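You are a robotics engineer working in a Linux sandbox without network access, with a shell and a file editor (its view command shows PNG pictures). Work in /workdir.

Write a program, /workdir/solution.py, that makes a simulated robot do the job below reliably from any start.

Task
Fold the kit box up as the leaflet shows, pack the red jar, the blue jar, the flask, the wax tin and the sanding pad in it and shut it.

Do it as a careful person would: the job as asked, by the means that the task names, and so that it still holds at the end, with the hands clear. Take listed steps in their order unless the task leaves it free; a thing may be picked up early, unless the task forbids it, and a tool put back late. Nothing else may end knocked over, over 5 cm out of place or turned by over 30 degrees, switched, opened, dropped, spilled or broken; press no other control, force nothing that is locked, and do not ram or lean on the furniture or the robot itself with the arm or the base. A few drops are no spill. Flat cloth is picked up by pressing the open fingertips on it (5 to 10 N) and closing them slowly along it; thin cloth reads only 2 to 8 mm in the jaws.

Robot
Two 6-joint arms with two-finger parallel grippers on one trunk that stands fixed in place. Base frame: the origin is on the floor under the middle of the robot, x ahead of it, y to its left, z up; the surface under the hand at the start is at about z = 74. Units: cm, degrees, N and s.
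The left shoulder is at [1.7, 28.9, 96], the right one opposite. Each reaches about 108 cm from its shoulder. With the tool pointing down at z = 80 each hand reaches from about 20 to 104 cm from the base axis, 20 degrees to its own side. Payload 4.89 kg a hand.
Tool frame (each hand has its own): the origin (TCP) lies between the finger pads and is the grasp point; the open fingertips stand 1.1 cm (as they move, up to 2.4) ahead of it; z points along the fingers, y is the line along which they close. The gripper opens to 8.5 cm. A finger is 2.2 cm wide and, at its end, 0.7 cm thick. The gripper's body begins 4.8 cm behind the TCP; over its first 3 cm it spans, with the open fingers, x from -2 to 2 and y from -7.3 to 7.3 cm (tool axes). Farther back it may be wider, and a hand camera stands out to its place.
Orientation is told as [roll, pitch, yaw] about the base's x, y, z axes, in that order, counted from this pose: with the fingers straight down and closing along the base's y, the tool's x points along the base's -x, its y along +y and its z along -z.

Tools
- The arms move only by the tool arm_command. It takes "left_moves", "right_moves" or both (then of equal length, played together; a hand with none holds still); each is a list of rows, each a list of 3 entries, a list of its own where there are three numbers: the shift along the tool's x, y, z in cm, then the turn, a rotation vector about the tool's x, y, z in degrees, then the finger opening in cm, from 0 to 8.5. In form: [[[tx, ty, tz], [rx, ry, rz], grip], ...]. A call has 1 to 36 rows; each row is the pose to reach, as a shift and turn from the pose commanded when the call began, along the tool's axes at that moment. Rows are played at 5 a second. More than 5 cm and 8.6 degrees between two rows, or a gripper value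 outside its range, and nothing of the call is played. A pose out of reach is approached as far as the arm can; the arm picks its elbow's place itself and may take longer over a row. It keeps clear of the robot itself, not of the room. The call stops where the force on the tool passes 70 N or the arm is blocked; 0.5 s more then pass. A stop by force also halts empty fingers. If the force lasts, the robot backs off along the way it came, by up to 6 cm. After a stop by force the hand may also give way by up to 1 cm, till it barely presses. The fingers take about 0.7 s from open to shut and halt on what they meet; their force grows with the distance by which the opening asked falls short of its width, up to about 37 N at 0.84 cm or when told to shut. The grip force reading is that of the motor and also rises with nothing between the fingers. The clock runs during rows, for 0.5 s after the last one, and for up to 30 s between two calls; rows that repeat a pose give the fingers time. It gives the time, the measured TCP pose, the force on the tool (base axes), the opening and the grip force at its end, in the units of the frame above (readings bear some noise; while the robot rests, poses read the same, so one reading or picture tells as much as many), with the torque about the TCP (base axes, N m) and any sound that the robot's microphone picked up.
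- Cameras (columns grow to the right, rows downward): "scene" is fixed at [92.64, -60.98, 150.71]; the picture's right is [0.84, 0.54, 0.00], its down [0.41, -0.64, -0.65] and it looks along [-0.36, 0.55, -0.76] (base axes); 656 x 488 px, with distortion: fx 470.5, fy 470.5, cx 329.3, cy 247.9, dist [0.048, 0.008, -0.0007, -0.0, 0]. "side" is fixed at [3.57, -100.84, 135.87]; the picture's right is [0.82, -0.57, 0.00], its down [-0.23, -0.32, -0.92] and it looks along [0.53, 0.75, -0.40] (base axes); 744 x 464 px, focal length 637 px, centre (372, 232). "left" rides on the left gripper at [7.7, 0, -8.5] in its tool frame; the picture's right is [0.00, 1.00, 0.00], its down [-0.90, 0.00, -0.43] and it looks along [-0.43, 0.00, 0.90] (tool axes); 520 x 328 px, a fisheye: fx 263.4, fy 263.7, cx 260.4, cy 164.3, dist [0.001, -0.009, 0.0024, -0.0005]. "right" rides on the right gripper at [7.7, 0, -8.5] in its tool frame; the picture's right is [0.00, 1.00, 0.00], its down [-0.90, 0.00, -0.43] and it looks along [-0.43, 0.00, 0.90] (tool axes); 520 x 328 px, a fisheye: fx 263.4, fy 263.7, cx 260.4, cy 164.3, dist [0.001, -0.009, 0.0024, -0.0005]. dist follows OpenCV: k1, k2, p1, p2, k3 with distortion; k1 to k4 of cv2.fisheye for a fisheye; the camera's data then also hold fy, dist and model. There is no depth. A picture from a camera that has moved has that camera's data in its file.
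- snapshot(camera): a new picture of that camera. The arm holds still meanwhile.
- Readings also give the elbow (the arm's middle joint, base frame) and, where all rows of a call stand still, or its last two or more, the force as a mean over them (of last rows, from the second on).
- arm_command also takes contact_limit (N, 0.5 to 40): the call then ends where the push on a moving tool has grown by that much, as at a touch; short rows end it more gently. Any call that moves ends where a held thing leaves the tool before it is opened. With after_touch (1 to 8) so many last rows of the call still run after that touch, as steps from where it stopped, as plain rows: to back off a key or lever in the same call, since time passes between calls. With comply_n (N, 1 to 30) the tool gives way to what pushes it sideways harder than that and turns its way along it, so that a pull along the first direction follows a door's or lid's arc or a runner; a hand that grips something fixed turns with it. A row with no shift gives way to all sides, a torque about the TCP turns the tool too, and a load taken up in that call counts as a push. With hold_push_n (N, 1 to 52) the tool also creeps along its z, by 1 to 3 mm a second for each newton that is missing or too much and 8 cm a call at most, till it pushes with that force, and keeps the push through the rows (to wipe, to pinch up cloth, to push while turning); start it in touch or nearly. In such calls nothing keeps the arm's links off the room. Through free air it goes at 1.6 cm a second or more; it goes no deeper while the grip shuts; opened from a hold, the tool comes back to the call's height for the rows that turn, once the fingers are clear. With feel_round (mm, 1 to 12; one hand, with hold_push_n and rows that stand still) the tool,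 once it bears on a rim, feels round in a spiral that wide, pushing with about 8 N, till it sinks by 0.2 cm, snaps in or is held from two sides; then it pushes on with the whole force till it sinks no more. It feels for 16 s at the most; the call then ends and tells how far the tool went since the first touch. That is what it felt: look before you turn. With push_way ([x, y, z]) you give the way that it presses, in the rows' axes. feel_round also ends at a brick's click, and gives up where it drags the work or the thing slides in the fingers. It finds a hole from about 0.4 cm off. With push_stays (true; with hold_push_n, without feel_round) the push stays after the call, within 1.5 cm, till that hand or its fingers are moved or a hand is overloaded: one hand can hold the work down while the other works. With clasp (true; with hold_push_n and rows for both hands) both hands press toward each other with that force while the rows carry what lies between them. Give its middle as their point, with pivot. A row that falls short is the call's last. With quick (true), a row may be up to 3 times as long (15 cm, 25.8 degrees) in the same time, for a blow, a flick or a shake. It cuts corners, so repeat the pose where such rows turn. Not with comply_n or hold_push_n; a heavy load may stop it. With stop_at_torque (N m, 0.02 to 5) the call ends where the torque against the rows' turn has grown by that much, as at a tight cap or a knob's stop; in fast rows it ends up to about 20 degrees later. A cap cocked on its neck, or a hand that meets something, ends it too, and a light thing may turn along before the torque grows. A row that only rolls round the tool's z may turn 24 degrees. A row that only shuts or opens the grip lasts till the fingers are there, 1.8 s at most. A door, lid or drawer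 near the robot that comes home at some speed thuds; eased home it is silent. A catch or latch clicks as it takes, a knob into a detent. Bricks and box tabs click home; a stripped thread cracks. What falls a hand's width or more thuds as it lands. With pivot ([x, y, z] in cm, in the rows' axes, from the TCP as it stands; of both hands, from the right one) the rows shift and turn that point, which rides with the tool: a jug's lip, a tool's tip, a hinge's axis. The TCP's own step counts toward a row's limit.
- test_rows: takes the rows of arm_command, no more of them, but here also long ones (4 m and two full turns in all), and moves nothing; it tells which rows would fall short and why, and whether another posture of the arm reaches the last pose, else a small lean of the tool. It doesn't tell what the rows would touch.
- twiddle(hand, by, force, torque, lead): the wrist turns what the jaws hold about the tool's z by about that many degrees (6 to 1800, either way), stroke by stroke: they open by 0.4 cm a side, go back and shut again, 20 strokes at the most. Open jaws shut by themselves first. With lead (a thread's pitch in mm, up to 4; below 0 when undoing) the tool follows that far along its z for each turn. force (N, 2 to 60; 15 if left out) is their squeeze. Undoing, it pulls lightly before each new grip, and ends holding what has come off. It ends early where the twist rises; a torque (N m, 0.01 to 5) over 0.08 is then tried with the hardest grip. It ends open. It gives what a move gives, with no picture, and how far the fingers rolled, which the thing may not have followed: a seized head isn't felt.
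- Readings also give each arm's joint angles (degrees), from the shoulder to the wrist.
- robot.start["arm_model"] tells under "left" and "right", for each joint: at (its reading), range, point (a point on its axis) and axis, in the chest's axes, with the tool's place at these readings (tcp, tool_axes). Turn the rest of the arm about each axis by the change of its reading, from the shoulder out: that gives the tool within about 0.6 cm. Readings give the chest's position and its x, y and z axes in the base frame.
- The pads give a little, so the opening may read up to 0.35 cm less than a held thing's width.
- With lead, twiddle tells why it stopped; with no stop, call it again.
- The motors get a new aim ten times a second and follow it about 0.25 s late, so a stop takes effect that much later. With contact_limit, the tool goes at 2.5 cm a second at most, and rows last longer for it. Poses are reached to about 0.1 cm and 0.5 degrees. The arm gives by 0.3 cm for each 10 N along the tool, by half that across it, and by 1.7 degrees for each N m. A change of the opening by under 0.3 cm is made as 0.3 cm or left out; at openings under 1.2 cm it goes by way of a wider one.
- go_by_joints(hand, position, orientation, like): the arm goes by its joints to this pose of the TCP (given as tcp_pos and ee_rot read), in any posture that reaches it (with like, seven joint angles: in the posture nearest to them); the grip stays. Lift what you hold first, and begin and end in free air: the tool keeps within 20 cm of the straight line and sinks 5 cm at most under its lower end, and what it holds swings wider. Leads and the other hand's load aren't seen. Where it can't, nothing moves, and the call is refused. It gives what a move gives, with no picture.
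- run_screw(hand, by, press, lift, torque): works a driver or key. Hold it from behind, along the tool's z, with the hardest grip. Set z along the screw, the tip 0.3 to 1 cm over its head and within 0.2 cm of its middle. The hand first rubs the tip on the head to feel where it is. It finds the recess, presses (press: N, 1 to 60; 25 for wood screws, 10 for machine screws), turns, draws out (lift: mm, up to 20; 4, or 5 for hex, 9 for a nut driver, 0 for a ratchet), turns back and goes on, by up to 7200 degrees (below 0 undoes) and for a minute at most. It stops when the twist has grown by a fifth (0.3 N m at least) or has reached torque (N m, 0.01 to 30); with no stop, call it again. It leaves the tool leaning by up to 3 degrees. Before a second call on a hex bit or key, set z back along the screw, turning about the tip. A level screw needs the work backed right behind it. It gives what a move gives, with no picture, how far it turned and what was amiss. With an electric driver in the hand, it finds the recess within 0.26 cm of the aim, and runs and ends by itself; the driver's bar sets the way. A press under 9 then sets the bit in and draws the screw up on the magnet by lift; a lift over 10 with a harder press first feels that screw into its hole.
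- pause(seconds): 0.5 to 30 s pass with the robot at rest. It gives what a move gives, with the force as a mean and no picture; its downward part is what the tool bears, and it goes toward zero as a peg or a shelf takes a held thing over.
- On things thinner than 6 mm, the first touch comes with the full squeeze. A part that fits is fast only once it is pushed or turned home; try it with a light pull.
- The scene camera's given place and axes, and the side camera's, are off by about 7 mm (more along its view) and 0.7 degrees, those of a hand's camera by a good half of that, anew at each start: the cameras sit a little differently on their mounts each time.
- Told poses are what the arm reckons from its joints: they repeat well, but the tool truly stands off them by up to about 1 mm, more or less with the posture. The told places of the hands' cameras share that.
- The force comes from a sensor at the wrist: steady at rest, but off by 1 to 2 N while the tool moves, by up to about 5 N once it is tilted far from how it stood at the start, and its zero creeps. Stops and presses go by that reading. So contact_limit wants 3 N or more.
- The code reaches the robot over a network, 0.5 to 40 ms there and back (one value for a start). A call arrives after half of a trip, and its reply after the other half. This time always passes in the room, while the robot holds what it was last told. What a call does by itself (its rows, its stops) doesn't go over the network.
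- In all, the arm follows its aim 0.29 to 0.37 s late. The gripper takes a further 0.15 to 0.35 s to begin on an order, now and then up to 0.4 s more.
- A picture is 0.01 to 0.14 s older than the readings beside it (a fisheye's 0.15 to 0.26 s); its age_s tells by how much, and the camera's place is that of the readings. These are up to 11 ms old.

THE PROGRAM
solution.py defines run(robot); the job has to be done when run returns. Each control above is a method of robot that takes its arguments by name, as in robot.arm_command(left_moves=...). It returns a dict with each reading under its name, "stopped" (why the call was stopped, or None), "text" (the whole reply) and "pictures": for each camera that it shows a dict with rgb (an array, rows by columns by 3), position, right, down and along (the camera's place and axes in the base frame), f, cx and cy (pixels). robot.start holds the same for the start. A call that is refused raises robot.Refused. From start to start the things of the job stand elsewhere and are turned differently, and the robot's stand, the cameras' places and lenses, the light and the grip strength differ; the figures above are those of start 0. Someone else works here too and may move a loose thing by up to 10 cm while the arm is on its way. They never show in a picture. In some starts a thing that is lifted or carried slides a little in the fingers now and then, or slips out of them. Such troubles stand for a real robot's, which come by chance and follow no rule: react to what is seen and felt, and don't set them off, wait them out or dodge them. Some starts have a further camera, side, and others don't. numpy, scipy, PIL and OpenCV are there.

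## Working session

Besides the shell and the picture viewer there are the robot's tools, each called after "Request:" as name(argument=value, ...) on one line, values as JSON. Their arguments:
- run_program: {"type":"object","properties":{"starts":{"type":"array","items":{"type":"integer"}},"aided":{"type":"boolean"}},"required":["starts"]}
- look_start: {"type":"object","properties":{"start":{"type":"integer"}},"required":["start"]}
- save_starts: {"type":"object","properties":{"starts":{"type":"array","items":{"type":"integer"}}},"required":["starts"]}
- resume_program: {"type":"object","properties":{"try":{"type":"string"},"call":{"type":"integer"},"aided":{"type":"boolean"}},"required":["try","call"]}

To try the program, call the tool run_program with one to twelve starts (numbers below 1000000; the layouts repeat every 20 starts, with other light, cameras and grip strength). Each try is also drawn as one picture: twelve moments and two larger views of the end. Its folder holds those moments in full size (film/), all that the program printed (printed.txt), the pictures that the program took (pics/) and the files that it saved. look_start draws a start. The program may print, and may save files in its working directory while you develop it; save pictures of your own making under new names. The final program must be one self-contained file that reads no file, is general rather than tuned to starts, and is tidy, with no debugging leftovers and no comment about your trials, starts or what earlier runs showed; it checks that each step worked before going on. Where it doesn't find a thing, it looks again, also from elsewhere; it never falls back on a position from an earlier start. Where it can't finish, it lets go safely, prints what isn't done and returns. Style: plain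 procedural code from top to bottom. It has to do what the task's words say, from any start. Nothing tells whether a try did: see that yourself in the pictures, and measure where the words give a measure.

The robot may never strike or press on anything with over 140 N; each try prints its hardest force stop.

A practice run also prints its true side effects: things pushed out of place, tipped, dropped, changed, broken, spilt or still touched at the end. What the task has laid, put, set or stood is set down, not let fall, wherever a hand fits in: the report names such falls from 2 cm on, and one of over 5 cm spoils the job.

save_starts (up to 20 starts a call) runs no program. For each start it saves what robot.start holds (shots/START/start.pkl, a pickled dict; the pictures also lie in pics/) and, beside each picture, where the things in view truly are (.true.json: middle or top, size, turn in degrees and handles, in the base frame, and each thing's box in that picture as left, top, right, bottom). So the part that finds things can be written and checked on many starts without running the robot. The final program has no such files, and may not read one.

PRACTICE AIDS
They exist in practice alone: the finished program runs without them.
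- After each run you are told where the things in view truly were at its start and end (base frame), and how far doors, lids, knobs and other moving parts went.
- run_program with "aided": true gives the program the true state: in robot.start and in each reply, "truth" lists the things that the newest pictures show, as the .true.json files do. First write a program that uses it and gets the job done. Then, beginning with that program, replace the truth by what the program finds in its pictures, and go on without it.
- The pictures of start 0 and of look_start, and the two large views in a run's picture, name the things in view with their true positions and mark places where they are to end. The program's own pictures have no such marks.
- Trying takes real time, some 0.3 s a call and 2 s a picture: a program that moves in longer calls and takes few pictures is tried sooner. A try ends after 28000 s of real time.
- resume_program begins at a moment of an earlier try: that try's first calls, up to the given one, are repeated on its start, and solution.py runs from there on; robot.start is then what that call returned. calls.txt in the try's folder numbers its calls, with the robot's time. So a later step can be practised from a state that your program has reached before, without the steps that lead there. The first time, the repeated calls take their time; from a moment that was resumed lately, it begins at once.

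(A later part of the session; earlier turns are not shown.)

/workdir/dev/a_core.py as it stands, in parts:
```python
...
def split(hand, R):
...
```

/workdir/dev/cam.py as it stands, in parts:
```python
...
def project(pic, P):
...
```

View /tmp/sv_a.png

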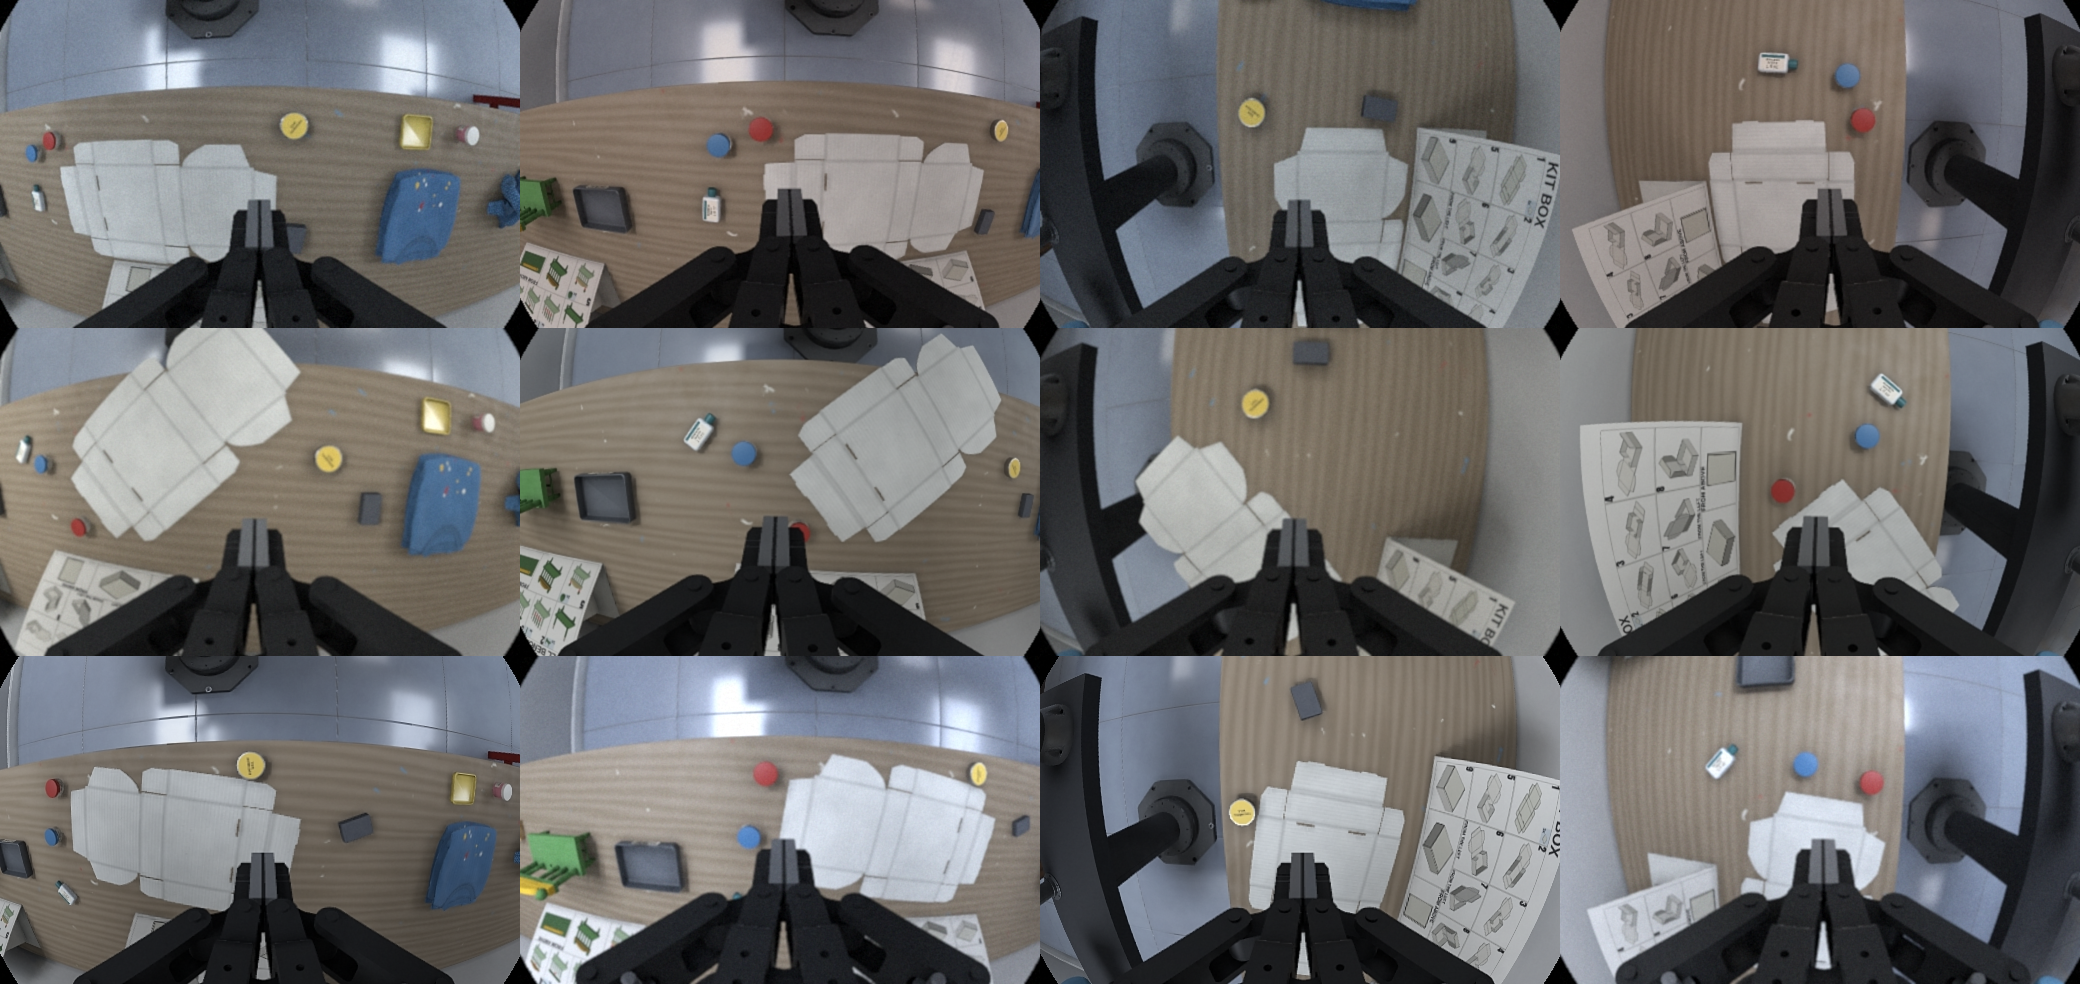

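View /tmp/sv_b.png

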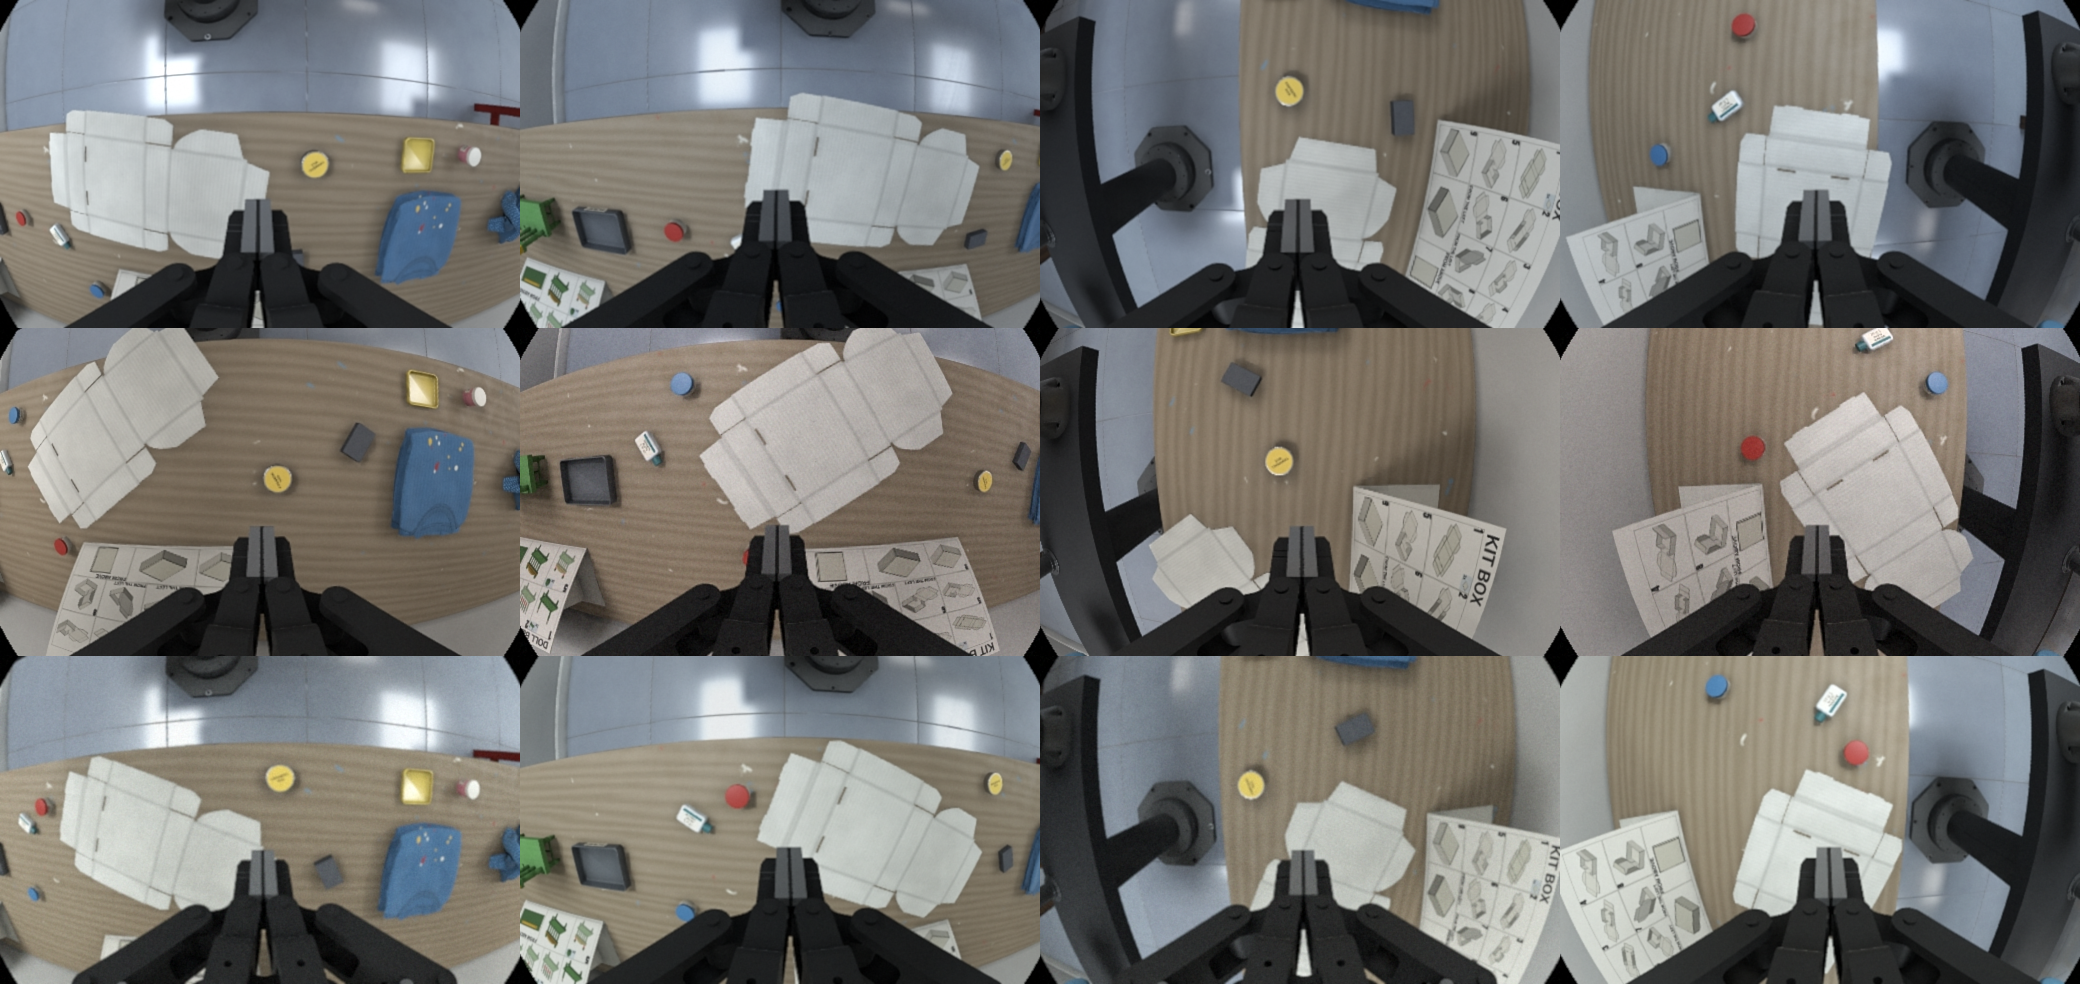

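```bash
cd /workdir; cat > /tmp/m.py <<'E'
import pickle, numpy as np, cv2, sys
def L(s,n): return pickle.load(open(f'runs/036_start{s}/{n}.pkl','rb'))
rows=[]
for s in (0,9,11):
    rows.append(np.hstack([L(s,'item_'+n)[0]['rgb'][...,::-1] for n in ('red_jar','flask','wax_tin','sanding_pad')]))
cv2.imwrite(f'/tmp/sv_a.png',np.vstack(rows))
p,t=L(0,'survey1_left')
print({k:v for k,v in p.items() if k!='rgb'})
for x in t[:30]: print(x)
for s in range(20):
    st=pickle.load(open(f'shots/{s}/start.pkl','rb'))
    print(s, st['chest position'], st['left_tcp_pos'], st['right_tcp_pos'], np.round(st['pictures']['scene']['position'],0), 'side' in st['pictures'])
print(st['arm_model']['left'])
E
python3 /tmp/m.py | cut -c1-700
```

```text
{'position': array([ 52.75,  23.03, 124.25]), 'right': array([-7.0e-04,  1.0e+00, -1.3e-03]), 'down': array([0.972 , 0.001 , 0.2348]), 'along': array([ 0.2348, -0.0011, -0.972 ]), 'f': 263.4, 'cx': 260.4, 'cy': 164.3, 'fy': 263.7, 'dist': array([ 0.001 , -0.009 ,  0.0024, -0.0005]), 'model': 'fisheye', 'age_s': 0.158}
{'name': 'kit box', 'centre': [74.8, -7.3, 74.1], 'size': [19.3, 16.3, 0.3], 'yaw': 0.0, 'tilt': 0, 'foot_top_z': [74.0, 74.3]}
{'name': 'red jar', 'centre': [58.6, -27.5, 75.5], 'size': [4.4, 4.4, 3.0], 'yaw': 41.0, 'tilt': 0, 'foot_top_z': [74.0, 77.0]}
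{'name': 'kit box inside', 'top': [74.8, -7.2, 74.3], 'size': [16.6, 12.6], 'yaw': 0.0}
{'name': 'blue jar', 'centre': [61.5, -35.6, 75.5], 'size': [4.4, 4.4, 3.0], 'yaw': -115.0, 'tilt': 0, 'foot_top_z': [74.0, 77.0]}
{'name': 'flask', 'centre': [74.2, -38.3, 75.1], 'size': [7.3, 3.6, 2.2], 'yaw': 174.0, 'tilt': 0, 'foot_top_z': [74.0, 76.2]}
{'name': 'wax tin', 'centre': [57.0, 29.4, 75.0], 'size': [5.4, 5.4, 2.0], 'yaw': -39.0, 'tilt': 0, 'foot_top_z': [74.0, 76.0]}
{'name': 'sanding pad', 'centre': [81.4, 30.4, 75.1], 'size': [6.6, 4.2, 2.2], 'yaw': 173.0, 'tilt': 0, 'foot_top_z': [74.0, 76.2]}
{'name': 'kit box left front ear', 'centre': [62.3, -18.1, 74.1], 'handles': [[63.4, -20.3, 74.1]], 'moves': 'turns', 'axis': [-1.0, 0.0, 0.0], 'pivot': [62.3, -15.1, 74.1], 'now': -0.0, 'shut_open': [90.0, 0.0]}
{'name': 'kit box left lid wing', 'centre': [63.5, 14.4, 74.1], 'handles': [[61.7, 15.7, 74.1]], 'moves': 'turns', 'axis': [0.0, 1.0, 0.0], 'pivot': [65.6, 14.0, 74.1], 'now': 0.0, 'shut_open': [90.0, 0.0]}
{'name': 'kit box left side', 'centre': [62.3, -7.3, 74.1], 'moves': 'turns', 'axis': [0.0, 1.0, 0.0], 'pivot': [65.1, -7.3, 74.1], 'now': 0.0, 'shut_open': [90.0, 0.0]}
{'name': 'kit box inner wall', 'centre': [74.7, -24.4, 74.1], 'handles': [[74.7, -26.3, 74.1]], 'moves': 'turns', 'axis': [-1.0, 0.0, 0.0], 'pivot': [74.7, -21.7, 74.1], 'now': -0.0, 'shut_open': [90.0, 0.0]}
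{'name': 'kit box wall top', 'centre': [74.7, -21.4, 74.1], 'moves': 'turns', 'axis': [-1.0, 0.0, 0.0], 'pivot': [74.7, -21.0, 74.1], 'now': -0.0, 'shut_open': [90.0, 0.0]}
{'name': 'kit box lid flap', 'centre': [74.9, 23.9, 74.1], 'handles': [[74.9, 25.5, 74.1]], 'moves': 'turns', 'axis': [1.0, 0.0, 0.0], 'pivot': [74.8, 21.6, 74.1], 'now': 0.0, 'shut_open': [90.0, 0.0]}
{'name': 'kit box front wall', 'centre': [74.7, -18.3, 74.1], 'moves': 'turns', 'axis': [-1.0, 0.0, 0.0], 'pivot': [74.7, -15.5, 74.1], 'now': -0.0, 'shut_open': [90.0, 0.0]}
{'name': 'kit box lid', 'centre': [74.8, 14.0, 74.1], 'moves': 'turns', 'axis': [1.0, 0.0, 0.0], 'pivot': [74.8, 6.3, 74.1], 'now': 0.0, 'shut_open': [90.0, 0.0]}
{'name': 'kit box left back ear', 'centre': [62.4, 3.4, 74.1], 'handles': [[63.5, 5.7, 74.1]], 'moves': 'turns', 'axis': [1.0, 0.0, 0.0], 'pivot': [62.3, 0.5, 74.1], 'now': 0.0, 'shut_open': [90.0, 0.0]}
0 [0.01, 0.01, 96.0] [54.83, 11.81, 98.67] [64.62, -37.73, 101.82] [ 93. -61. 151.] True
1 [-0.02, 0.02, 96.0] [54.36, 13.76, 99.0] [57.44, -32.24, 106.34] [ 41.  77. 146.] True
2 [-0.02, -0.01, 96.02] [60.21, 18.49, 108.03] [71.4, -36.1, 99.26] [ 79.  72. 152.] True
3 [-0.0, -0.0, 95.99] [50.92, 23.45, 101.74] [68.55, -33.16, 106.67] [103. -65. 150.] True
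4 [-0.01, -0.02, 96.0] [54.41, 13.45, 105.11] [55.93, -43.41, 100.09] [ 83. -74. 154.] True
5 [-0.01, 0.01, 96.0] [64.99, 22.06, 98.72] [51.7, -21.69, 98.41] [ 88. -41. 166.] True
6 [0.0, 0.01, 96.0] [55.3, 9.16, 106.0] [52.3, -38.21, 101.67] [ 20.  61. 140.] True
7 [0.03, 0.01, 96.01] [63.63, 31.15, 100.02] [69.33, -31.27, 99.8] [ 21. -32. 163.] True
8 [0.02, 0.0, 95.99] [60.36, 27.71, 106.25] [64.19, -26.8, 103.36] [ 91.  66. 156.] True
9 [0.0, 0.0, 95.99] [53.14, 17.87, 107.36] [57.13, -36.77, 103.39] [ 51.  71. 136.] True
10 [-0.0, -0.01, 96.0] [57.44, 31.41, 106.62] [57.7, -18.91, 101.21] [ 19.  70. 139.] True
11 [0.01, -0.02, 95.99] [55.38, 8.46, 104.2] [59.88, -44.69, 104.69] [ 14.  67. 145.] True
12 [0.01, 0.01, 96.01] [58.62, 17.74, 105.36] [55.62, -26.39, 103.46] [ 60. -58. 159.] True
13 [-0.01, 0.01, 95.99] [59.23, 14.78, 101.63] [69.04, -35.27, 99.69] [ 41.  76. 138.] True
14 [0.01, 0.0, 96.01] [62.36, 13.43, 101.99] [49.37, -33.41, 107.42] [ 28. -76. 136.] True
15 [0.01, 0.0, 95.97] [51.35, 22.46, 105.89] [52.71, -19.13, 103.42] [ 22.  80. 142.] True
16 [0.0, 0.01, 96.0] [58.51, 22.22, 101.51] [63.79, -25.65, 98.29] [ 83.  99. 172.] True
17 [-0.0, 0.01, 96.01] [62.62, 13.63, 99.49] [65.79, -39.35, 97.45] [ 99. -62. 158.] True
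18 [-0.01, 0.02, 95.99] [58.39, 18.52, 99.11] [60.02, -38.59, 97.69] [ 80.  75. 145.] True
19 [-0.01, -0.0, 96.0] [54.58, 12.79, 103.86] [67.56, -35.24, 99.75] [   9. -105.  161.] True
{'at': [17.37, 9.67, 0.0, 94.85, 104.5, 90.03, 17.34], 'range': [[-170.0, 170.0], [-95.0, 112.0], [0.0, 0.0], [2.0, 164.0], [-66.0, 273.0], [-170.0, 170.0], [-175.0, 175.0]], 'point': [[6.0, 42.0, 0.0], [1.88, 28.83, 0.0], [1.88, 28.83, 0.0], [12.61, 39.2, 41.9], [48.82, 27.87, 32.07], [45.03, 15.75, 32.07], [54.58, 12.77, 22.07]], 'axis': [[0.0, 0.0, -1.0], [0.2985, 0.9544, 0.0], [0.0, 0.0, 0.0], [0.2985, 0.9544, 0.0], [-0.2985, -0.9544, 0.0], [0.9544, -0.2985, -0.0002], [0.0001, -0.0006, 1.0]], 'slides': [False, False, False, False, False, False, False], 'tcp': [54.58, 12.78, 7.86], 'tool_axes': [[-1.0, 0.0005, 0.0001], [0.0005, 1.0, 0.0006], [-0.0001, 0.0006, -1.0]]}
```

View /tmp/sv_a.png

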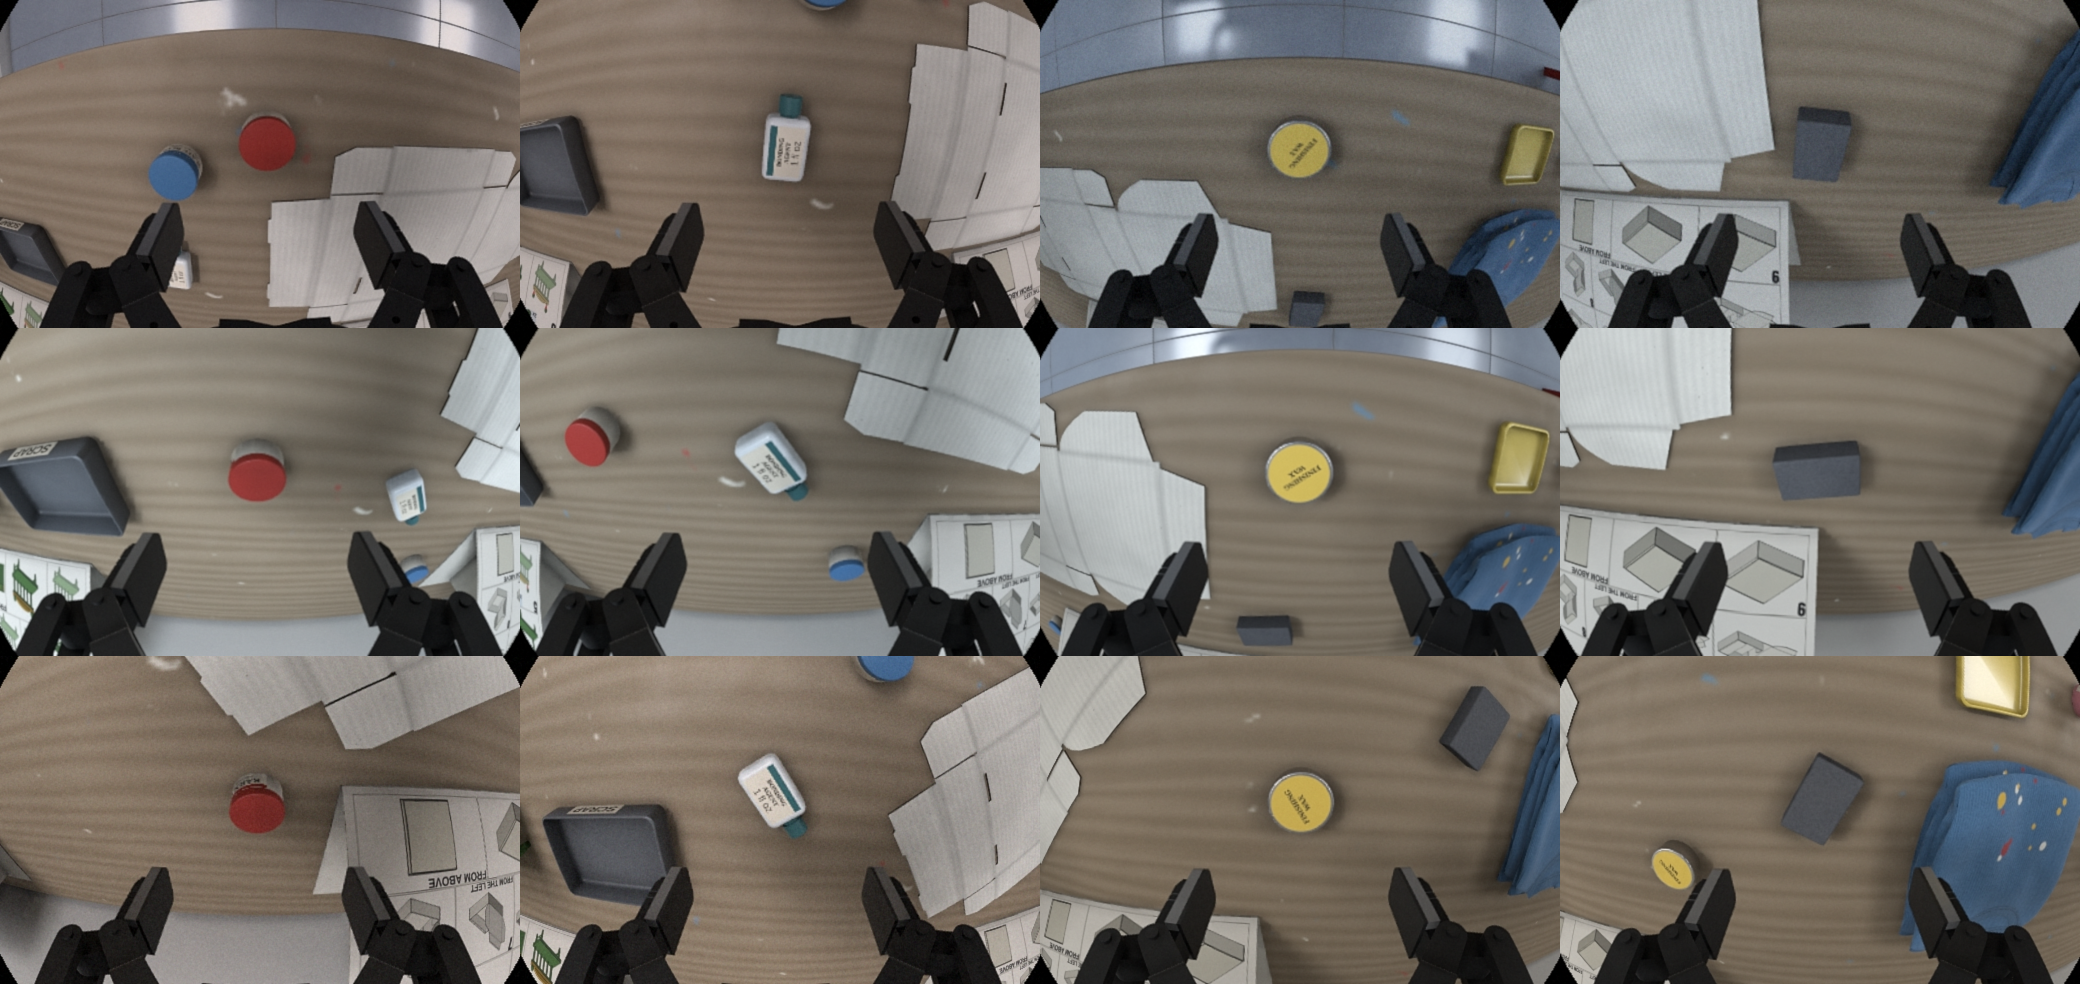

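```bash
mkdir -p /workdir/src /workdir/t; cd /workdir; cat > t/outline.py <<'E'
import pickle, numpy as np, cv2, sys, glob
sys.path.insert(0,'dev')
from cam import project
from scipy.optimize import least_squares
from scipy.spatial.transform import Rotation as Ro
from scipy.ndimage import map_coordinates
half=[(0,-19.5),(3.7,-19.5),(3.7,-19.8),(7,-19.8),(7,-19.5),(9.1,-19.5),(9.35,-14.35),(9.7,-13.7),(13.95,-13.7),(14.95,-11.8),(14.95,-7.82),(15.2,-7.82),(15.2,7.82),(14.95,7.82),(14.95,11.8),(13.95,13.7),(9.22,13.7),(9.22,14.3),(12.2,16),(13.47,19.5),(13.47,26.4),(9.22,28.2),(9.22,28.96),(8.7,28.96),(7.6,33.56),(0,33.56)]
poly=np.array(half+[(-x,y) for x,y in half[::-1]][1:-1])
P=[];T=[]
for a,b in zip(poly,np.roll(poly,-1,0)):
    L=np.linalg.norm(b-a)
    if L<2: continue
    for t in np.arange(0.5,L-0.4,0.5): P.append(a+(b-a)*t/L);T.append((b-a)/L)
P=np.c_[np.array(P),np.full(len(P),.3)];T=np.c_[np.array(T),np.zeros(len(T))];N=np.c_[T[:,1],-T[:,0],T[:,2]]
def corr(pic,m):
    A=np.array([pic['right'],pic['down'],pic['along']]); q=dict(pic)
    B=Ro.from_rotvec(m[3:]*np.pi/180).as_matrix()@A
    q['position']=pic['position']+m[:3]@A; q['right'],q['down'],q['along']=B
    return q
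def world(b,P): return P@Ro.from_euler('z',b[2],degrees=True).as_matrix().T+[b[0],b[1],74]
def edges(pic,W,Wn,r):
    u=project(pic,W); n=project(pic,Wn)-u; n/=np.linalg.norm(n,axis=1)[:,None]
    s=np.arange(-r,r+.1,.5); q=u[:,None]+s[None,:,None]*n[:,None]
    I=map_coordinates(pic['B'],[q[...,1],q[...,0]],order=1,cval=np.nan)
    g=(I[:,:-4]-I[:,4:]); g=np.nan_to_num(g,nan=-999); k=g.argmax(1).clip(1,g.shape[1]-2); i=np.arange(len(k))
    a,b,c=g[i,k-1],g[i,k],g[i,k+1]; d=.5*(a-c)/np.minimum(a-2*b+c,-1e-6)
    ok=(b>25)&(np.abs(d)<1)&(np.nan_to_num(I).min(1)>32)
    return u+(s[k+2]+d*.5)[:,None]*n,n,ok
acc=0;wt=0
u,v=np.meshgrid(np.arange(-17,17,.04),np.arange(35,-21.5,-.04)); G=np.stack([u,v,0*u+.3],-1)
for s in (0,5,7,9,11,13,17,19):
    pics=[]
    for f in sorted(glob.glob(f'runs/036_start{s}/*.pkl')):
        if 'scene' in f: 
            t=pickle.load(open(f,'rb'))[1]; continue
        p=pickle.load(open(f,'rb'))[0]; p['B']=cv2.GaussianBlur(p['rgb'][...,2].astype(np.float32),(0,0),.7)
        p['h']=int(('right' in f) or any(k in f for k in ('jar','flask'))); pics.append(p)
    t0=[x for x in t if x['name']=='kit box'][0]; b0=np.array(t0['centre'][:2]+[t0['yaw']])
    x=np.r_[b0,np.zeros(12)]
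    for r in (12,8,5,3,3):
        obs=[]
        for p in pics:
            q=corr(p,x[3+6*p['h']:9+6*p['h']]); W=world(x,P); 
            e,n,ok=edges(q,W,world(x,P+.1*N),r)
            tn=project(q,world(x,P+.1*T))-project(q,W); tn=np.c_[tn[:,1],-tn[:,0]]; tn/=np.linalg.norm(tn,axis=1)[:,None]
            obs.append((p,e[ok],tn[ok],P[ok]))
        def res(x): return np.concatenate([((project(corr(p,x[3+6*p['h']:9+6*p['h']]),world(x,Q))-e)*n).sum(1) for p,e,n,Q in obs]+[x[3:]*3])
        o=least_squares(res,x,loss='cauchy',f_scale=max(.7,r/5)); x=o.x
    print(s,np.round(x[:3]-b0,2),np.round(x[3:],2),len(o.fun),np.round(np.median(np.abs(o.fun)),2))
    for p in pics:
        q=corr(p,x[3+6*p['h']:9+6*p['h']]); W=world(x,G); m=project(q,W).astype(np.float32)
        im=cv2.remap(p['rgb'].astype(np.float32),m[...,0],m[...,1],cv2.INTER_CUBIC)
        msk=np.ones(p['B'].shape,np.float32); msk[185:]=0; msk[:3]=0; msk[:,:60]=0; msk[:,-60:]=0
        d=W-q['position']; dist=np.linalg.norm(d,axis=-1)
        w=cv2.remap(msk,m[...,0],m[...,1],cv2.INTER_LINEAR)*(30/dist)**6*(np.abs(d[...,2])/dist)**2
        im=im/np.percentile(p['rgb'],95,axis=(0,1))
        acc=acc+im*w[...,None];wt=wt+w
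im=acc/wt[...,None]; im=(im+im[:,::-1])/2
im=np.clip(im*200,0,255).astype(np.uint8)[...,::-1][:,425-20:].copy()
def px(p): return np.int32(np.round(np.c_[(p[:,0]+17)/.04-405,(35-p[:,1])/.04]))
np.save('/tmp/avg.npy',im)
for p in px(np.array(half)): cv2.circle(im,tuple(map(int,p)),2,(0,0,255),-1)
for y in range(-20,35,2): cv2.putText(im,str(y),(2,int((35-y)/.04)+4),0,.4,(255,0,0)); cv2.line(im,(25,int((35-y)/.04)),(35,int((35-y)/.04)),(255,0,0))
a,b=im[:720],im[-720:]
cv2.imwrite('/tmp/o.png',cv2.resize(np.hstack([a,b]),None,fx=1.6,fy=1.6,interpolation=cv2.INTER_CUBIC))
E
python3 t/outline.py
```

```text
0 [-0.03  0.08 -0.14] [-0.06 -0.89 -0.62  1.11 -0.3   0.09  0.17 -0.08 -0.1   1.31  0.66 -0.2 ] 1261 0.35
5 [ 0.22 -0.04 -0.31] [-0.25  0.28 -0.19 -0.01 -0.67  0.31  0.52  0.28  0.11  0.58  0.45  0.64] 1128 0.29
7 [-0.1  -0.03 -0.14] [-0.5  -0.89 -0.93  1.29 -0.2   0.14  0.06  0.19 -0.33  0.65  0.39 -0.11] 1245 0.34
9 [-0.02  0.16  0.32] [ 0.13 -0.18  0.72 -0.13 -0.12  0.01  0.92  0.32  0.55  0.48  0.61 -0.37] 1014 0.27
11 [ 0.24  0.09 -0.07] [-0.12  0.17  0.1  -0.24  0.2  -0.26  0.65  0.02 -0.35  0.32  0.42  0.04] 1121 0.31
13 [-0.05 -0.02  0.31] [-0.33 -0.33 -0.94  0.64 -0.02 -0.39 -0.16  0.25  0.2   0.61  0.68 -0.15] 1249 0.29
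17 [-0.06  0.14  0.37] [-0.36  0.1  -0.21  0.7   0.17  0.29  0.19 -0.64  0.16  1.23  0.4   0.22] 1105 0.28
19 [ 0.07  0.08 -0.31] [ 0.   -0.05 -0.16  0.07  0.12 -0.19  0.12 -0.   -0.33  0.53  0.34 -0.2 ] 1094 0.32
```

View /tmp/o.png

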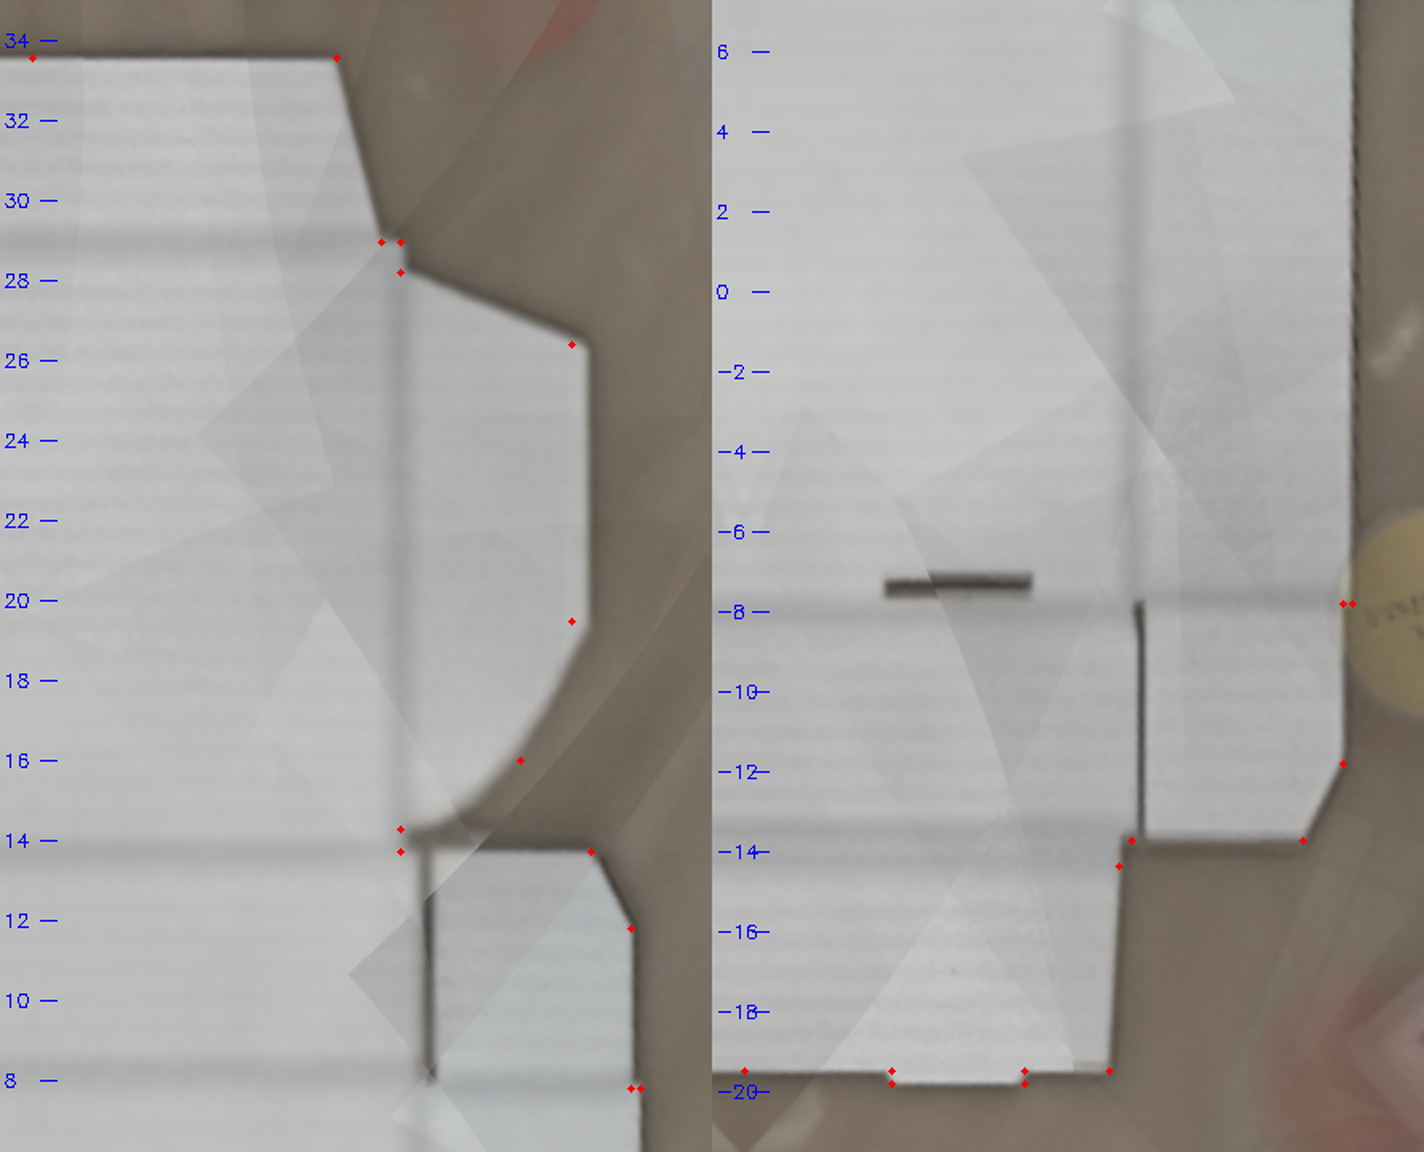

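```bash
cd /workdir; cat > t/outline2.py <<'E'
exec(open('t/outline.py').read().split('acc=0')[0].replace("(9.22,14.3),(12.2,16),(13.47,19.5),(13.47,26.4),(9.22,28.2)","(9.22,14.3),(10.3,14.45),(11.6,15.5),(12.8,17.2),(13.85,19.4),(13.85,26.4),(9.22,28.3)").replace("if L<2: continue","if L<1.4: continue"))
from collections import defaultdict
seg=[]
for i,(a,b) in enumerate(zip(poly,np.roll(poly,-1,0))):
    L=np.linalg.norm(b-a)
    if L<1.4: continue
    for t in np.arange(0.5,L-0.4,0.5): 
        k=tuple(sorted([(abs(a[0]),a[1]),(abs(b[0]),b[1])])); seg.append(k)
keys=sorted(set(seg),key=lambda k:k[0][1]+k[1][1]); sid=np.array([keys.index(k) for k in seg]); off=np.zeros(len(keys))
D=[]
for s in (0,7,9,13,17,5,11,19):
    pics=[]
    for f in sorted(glob.glob(f'runs/036_start{s}/*.pkl')):
        if 'scene' in f: 
            t=pickle.load(open(f,'rb'))[1]; continue
        p=pickle.load(open(f,'rb'))[0]; p['B']=cv2.GaussianBlur(p['rgb'][...,2].astype(np.float32),(0,0),.7)
        p['h']=int(('right' in f) or any(k in f for k in ('jar','flask'))); pics.append(p)
    t0=[x for x in t if x['name']=='kit box'][0]; b0=np.array(t0['centre'][:2]+[t0['yaw']])
    piv=np.array([x['centre'] for x in t if x['name'].startswith('kit box') and 'centre' in x])
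    D.append([s,pics,b0,np.r_[b0,np.zeros(12)]]); print(s,piv[:,2].min(),piv[:,2].max())
for it in range(4):
  rs=defaultdict(list)
  for d in D:
    s,pics,b0,x=d; PP=P+off[sid][:,None]*N
    for r in ((12,8,5,3) if it==0 else (3,)):
        obs=[]
        for p in pics:
            q=corr(p,x[3+6*p['h']:9+6*p['h']]); W=world(x,PP); 
            e,n,ok=edges(q,W,world(x,PP+.1*N),r)
            tn=project(q,world(x,PP+.1*T))-project(q,W); tn=np.c_[tn[:,1],-tn[:,0]]; tn/=np.linalg.norm(tn,axis=1)[:,None]
            sc=((project(q,world(x,PP+.1*N))-project(q,W))*tn).sum(1)*10
            obs.append((p,e[ok],tn[ok],PP[ok],sid[ok],sc[ok]))
        def res(x): return np.concatenate([((project(corr(p,x[3+6*p['h']:9+6*p['h']]),world(x,Q))-e)*n).sum(1) for p,e,n,Q,_,_ in obs]+[x[3:]*3])
        o=least_squares(res,x,loss='cauchy',f_scale=max(.7,r/5)); x=o.x
    d[3]=x
    I=np.concatenate([o_[4] for o_ in obs]); SC=np.concatenate([o_[5] for o_ in obs])
    for i,sc,f in zip(I,SC,o.fun): rs[i].append(-f/sc)
    if it==3: print(s,np.round(x[:3]-b0,2),np.round(x[3:],2),len(o.fun),np.round(np.median(np.abs(o.fun)),2))
  for i in rs: off[i]+=np.median(rs[i])
for k,o,i in zip(keys,off,range(99)): print(np.array(k).ravel(),round(o,2),len(rs[i]))
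E
python3 t/outline2.py
```

```text
0 74.1 74.1
7 74.1 74.1
9 74.1 74.1
13 74.1 74.1
17 74.1 74.1
5 74.1 74.1
11 74.1 74.1
19 74.1 74.1
0 [-0.03  0.09 -0.07] [ 0.04 -0.93 -0.59  1.09 -0.21  0.18  0.05 -0.11 -0.12  1.32  0.56 -0.3 ] 1328 0.26
7 [-0.09 -0.03 -0.26] [-0.33 -0.85 -0.97  1.25 -0.07  0.05  0.01  0.05 -0.3   0.76  0.31 -0.21] 1330 0.34
9 [-0.05  0.17  0.34] [ 0.23 -0.23  0.72 -0.12 -0.03  0.02  0.78  0.31  0.55  0.44  0.46 -0.39] 1072 0.2
13 [-0.05  0.03  0.29] [-0.16 -0.32 -1.02  0.58  0.04 -0.35 -0.21  0.22  0.18  0.64  0.6  -0.15] 1316 0.17
17 [-0.06  0.23  0.48] [-0.12  0.09 -0.17  0.65  0.31  0.36  0.2  -0.56  0.06  1.21  0.4   0.36] 1153 0.18
5 [ 0.18  0.05 -0.29] [ 0.    0.08 -0.19  0.17 -0.54  0.34  0.51  0.29  0.06  0.55  0.41  0.65] 1179 0.22
11 [ 0.18  0.13 -0.03] [ 0.1  -0.12  0.   -0.16  0.25 -0.03  0.59  0.02 -0.37  0.29  0.35  0.03] 1157 0.2
19 [-0.05  0.08 -0.17] [ 0.1  -0.33 -0.22  0.14  0.14 -0.01  0.01  0.05 -0.35  0.43  0.23 -0.02] 1104 0.18
[  3.7 -19.8   7.  -19.8] 0.1 395
[  7.  -19.5   9.1 -19.5] 0.1 227
[  0.  -19.5   3.7 -19.5] 0.09 447
[  9.1  -19.5    9.35 -14.35] 0.05 700
[  9.7  -13.7   13.95 -13.7 ] 0.08 526
[ 13.95 -13.7   14.95 -11.8 ] 0.06 217
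[ 14.95 -11.8   14.95  -7.82] 0.06 515
[15.2  -7.82 15.2   7.82] -0.02 2127
[14.95  7.82 14.95 11.8 ] 0.03 459
[13.95 13.7  14.95 11.8 ] 0.05 212
[ 9.22 13.7  13.95 13.7 ] 0.13 524
[10.3  14.45 11.6  15.5 ] -0.05 141
[11.6 15.5 12.8 17.2] -0.04 200
[12.8  17.2  13.85 19.4 ] -0.0 252
[13.85 19.4  13.85 26.4 ] 0.06 807
[ 9.22 28.3  13.85 26.4 ] 0.05 533
[ 7.6  33.56  8.7  28.96] 0.01 432
[ 0.   33.56  7.6  33.56] 0.05 829
```

```bash
cd /workdir; head -14 runs/036_start0/calls.txt | cut -c1-200; cat runs/036_start0/printed.txt | head -20 | cut -c1-200; python3 - <<'E'
import pickle,numpy as np,glob
for f in sorted(glob.glob('runs/036_start0/*.pkl')):
    p,t=pickle.load(open(f,'rb')); print(f[-22:],p['position'],p['along'],p['age_s'])
E
```

```text
1 1.7 s arm_command
2 1.7 s snapshot
3 1.7 s snapshot
4 4.9 s arm_command
5 4.9 s snapshot
6 4.9 s snapshot
7 4.9 s snapshot
8 8.8 s arm_command
9 8.8 s snapshot
10 10.0 s arm_command
11 11.6 s arm_command
12 11.6 s snapshot
13 12.9 s arm_command
14 14.7 s arm_command
art0/item_blue_jar.pkl [ 53.8  -35.65  95.49] [ 0.4298 -0.0017 -0.9029] 0.226
_start0/item_flask.pkl [ 66.51 -38.28  95.52] [ 0.4304 -0.0019 -0.9026] 0.211
tart0/item_red_jar.pkl [ 50.86 -27.46  95.49] [ 0.4296 -0.0017 -0.9031] 0.208
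0/item_sanding_pad.pkl [67.24 30.41 91.73] [ 0.712   0.0009 -0.7022] 0.181
tart0/item_wax_tin.pkl [49.41 29.37 95.62] [ 0.4276  0.0025 -0.904 ] 0.172
tart0/survey1_left.pkl [ 52.75  23.03 124.25] [ 0.2348 -0.0011 -0.972 ] 0.158
art0/survey1_right.pkl [ 52.73 -22.93 124.14] [ 0.2317 -0.0051 -0.9728] 0.226
tart0/survey2_left.pkl [ 66.13  31.31 124.22] [-0.0014 -0.2365 -0.9717] 0.176
art0/survey2_right.pkl [ 66.1  -31.27 124.19] [-0.005   0.2311 -0.9729] 0.222
art0/survey2_scene.pkl [ 92.64 -60.98 150.71] [-0.3551  0.5467 -0.7583] 0.076
```

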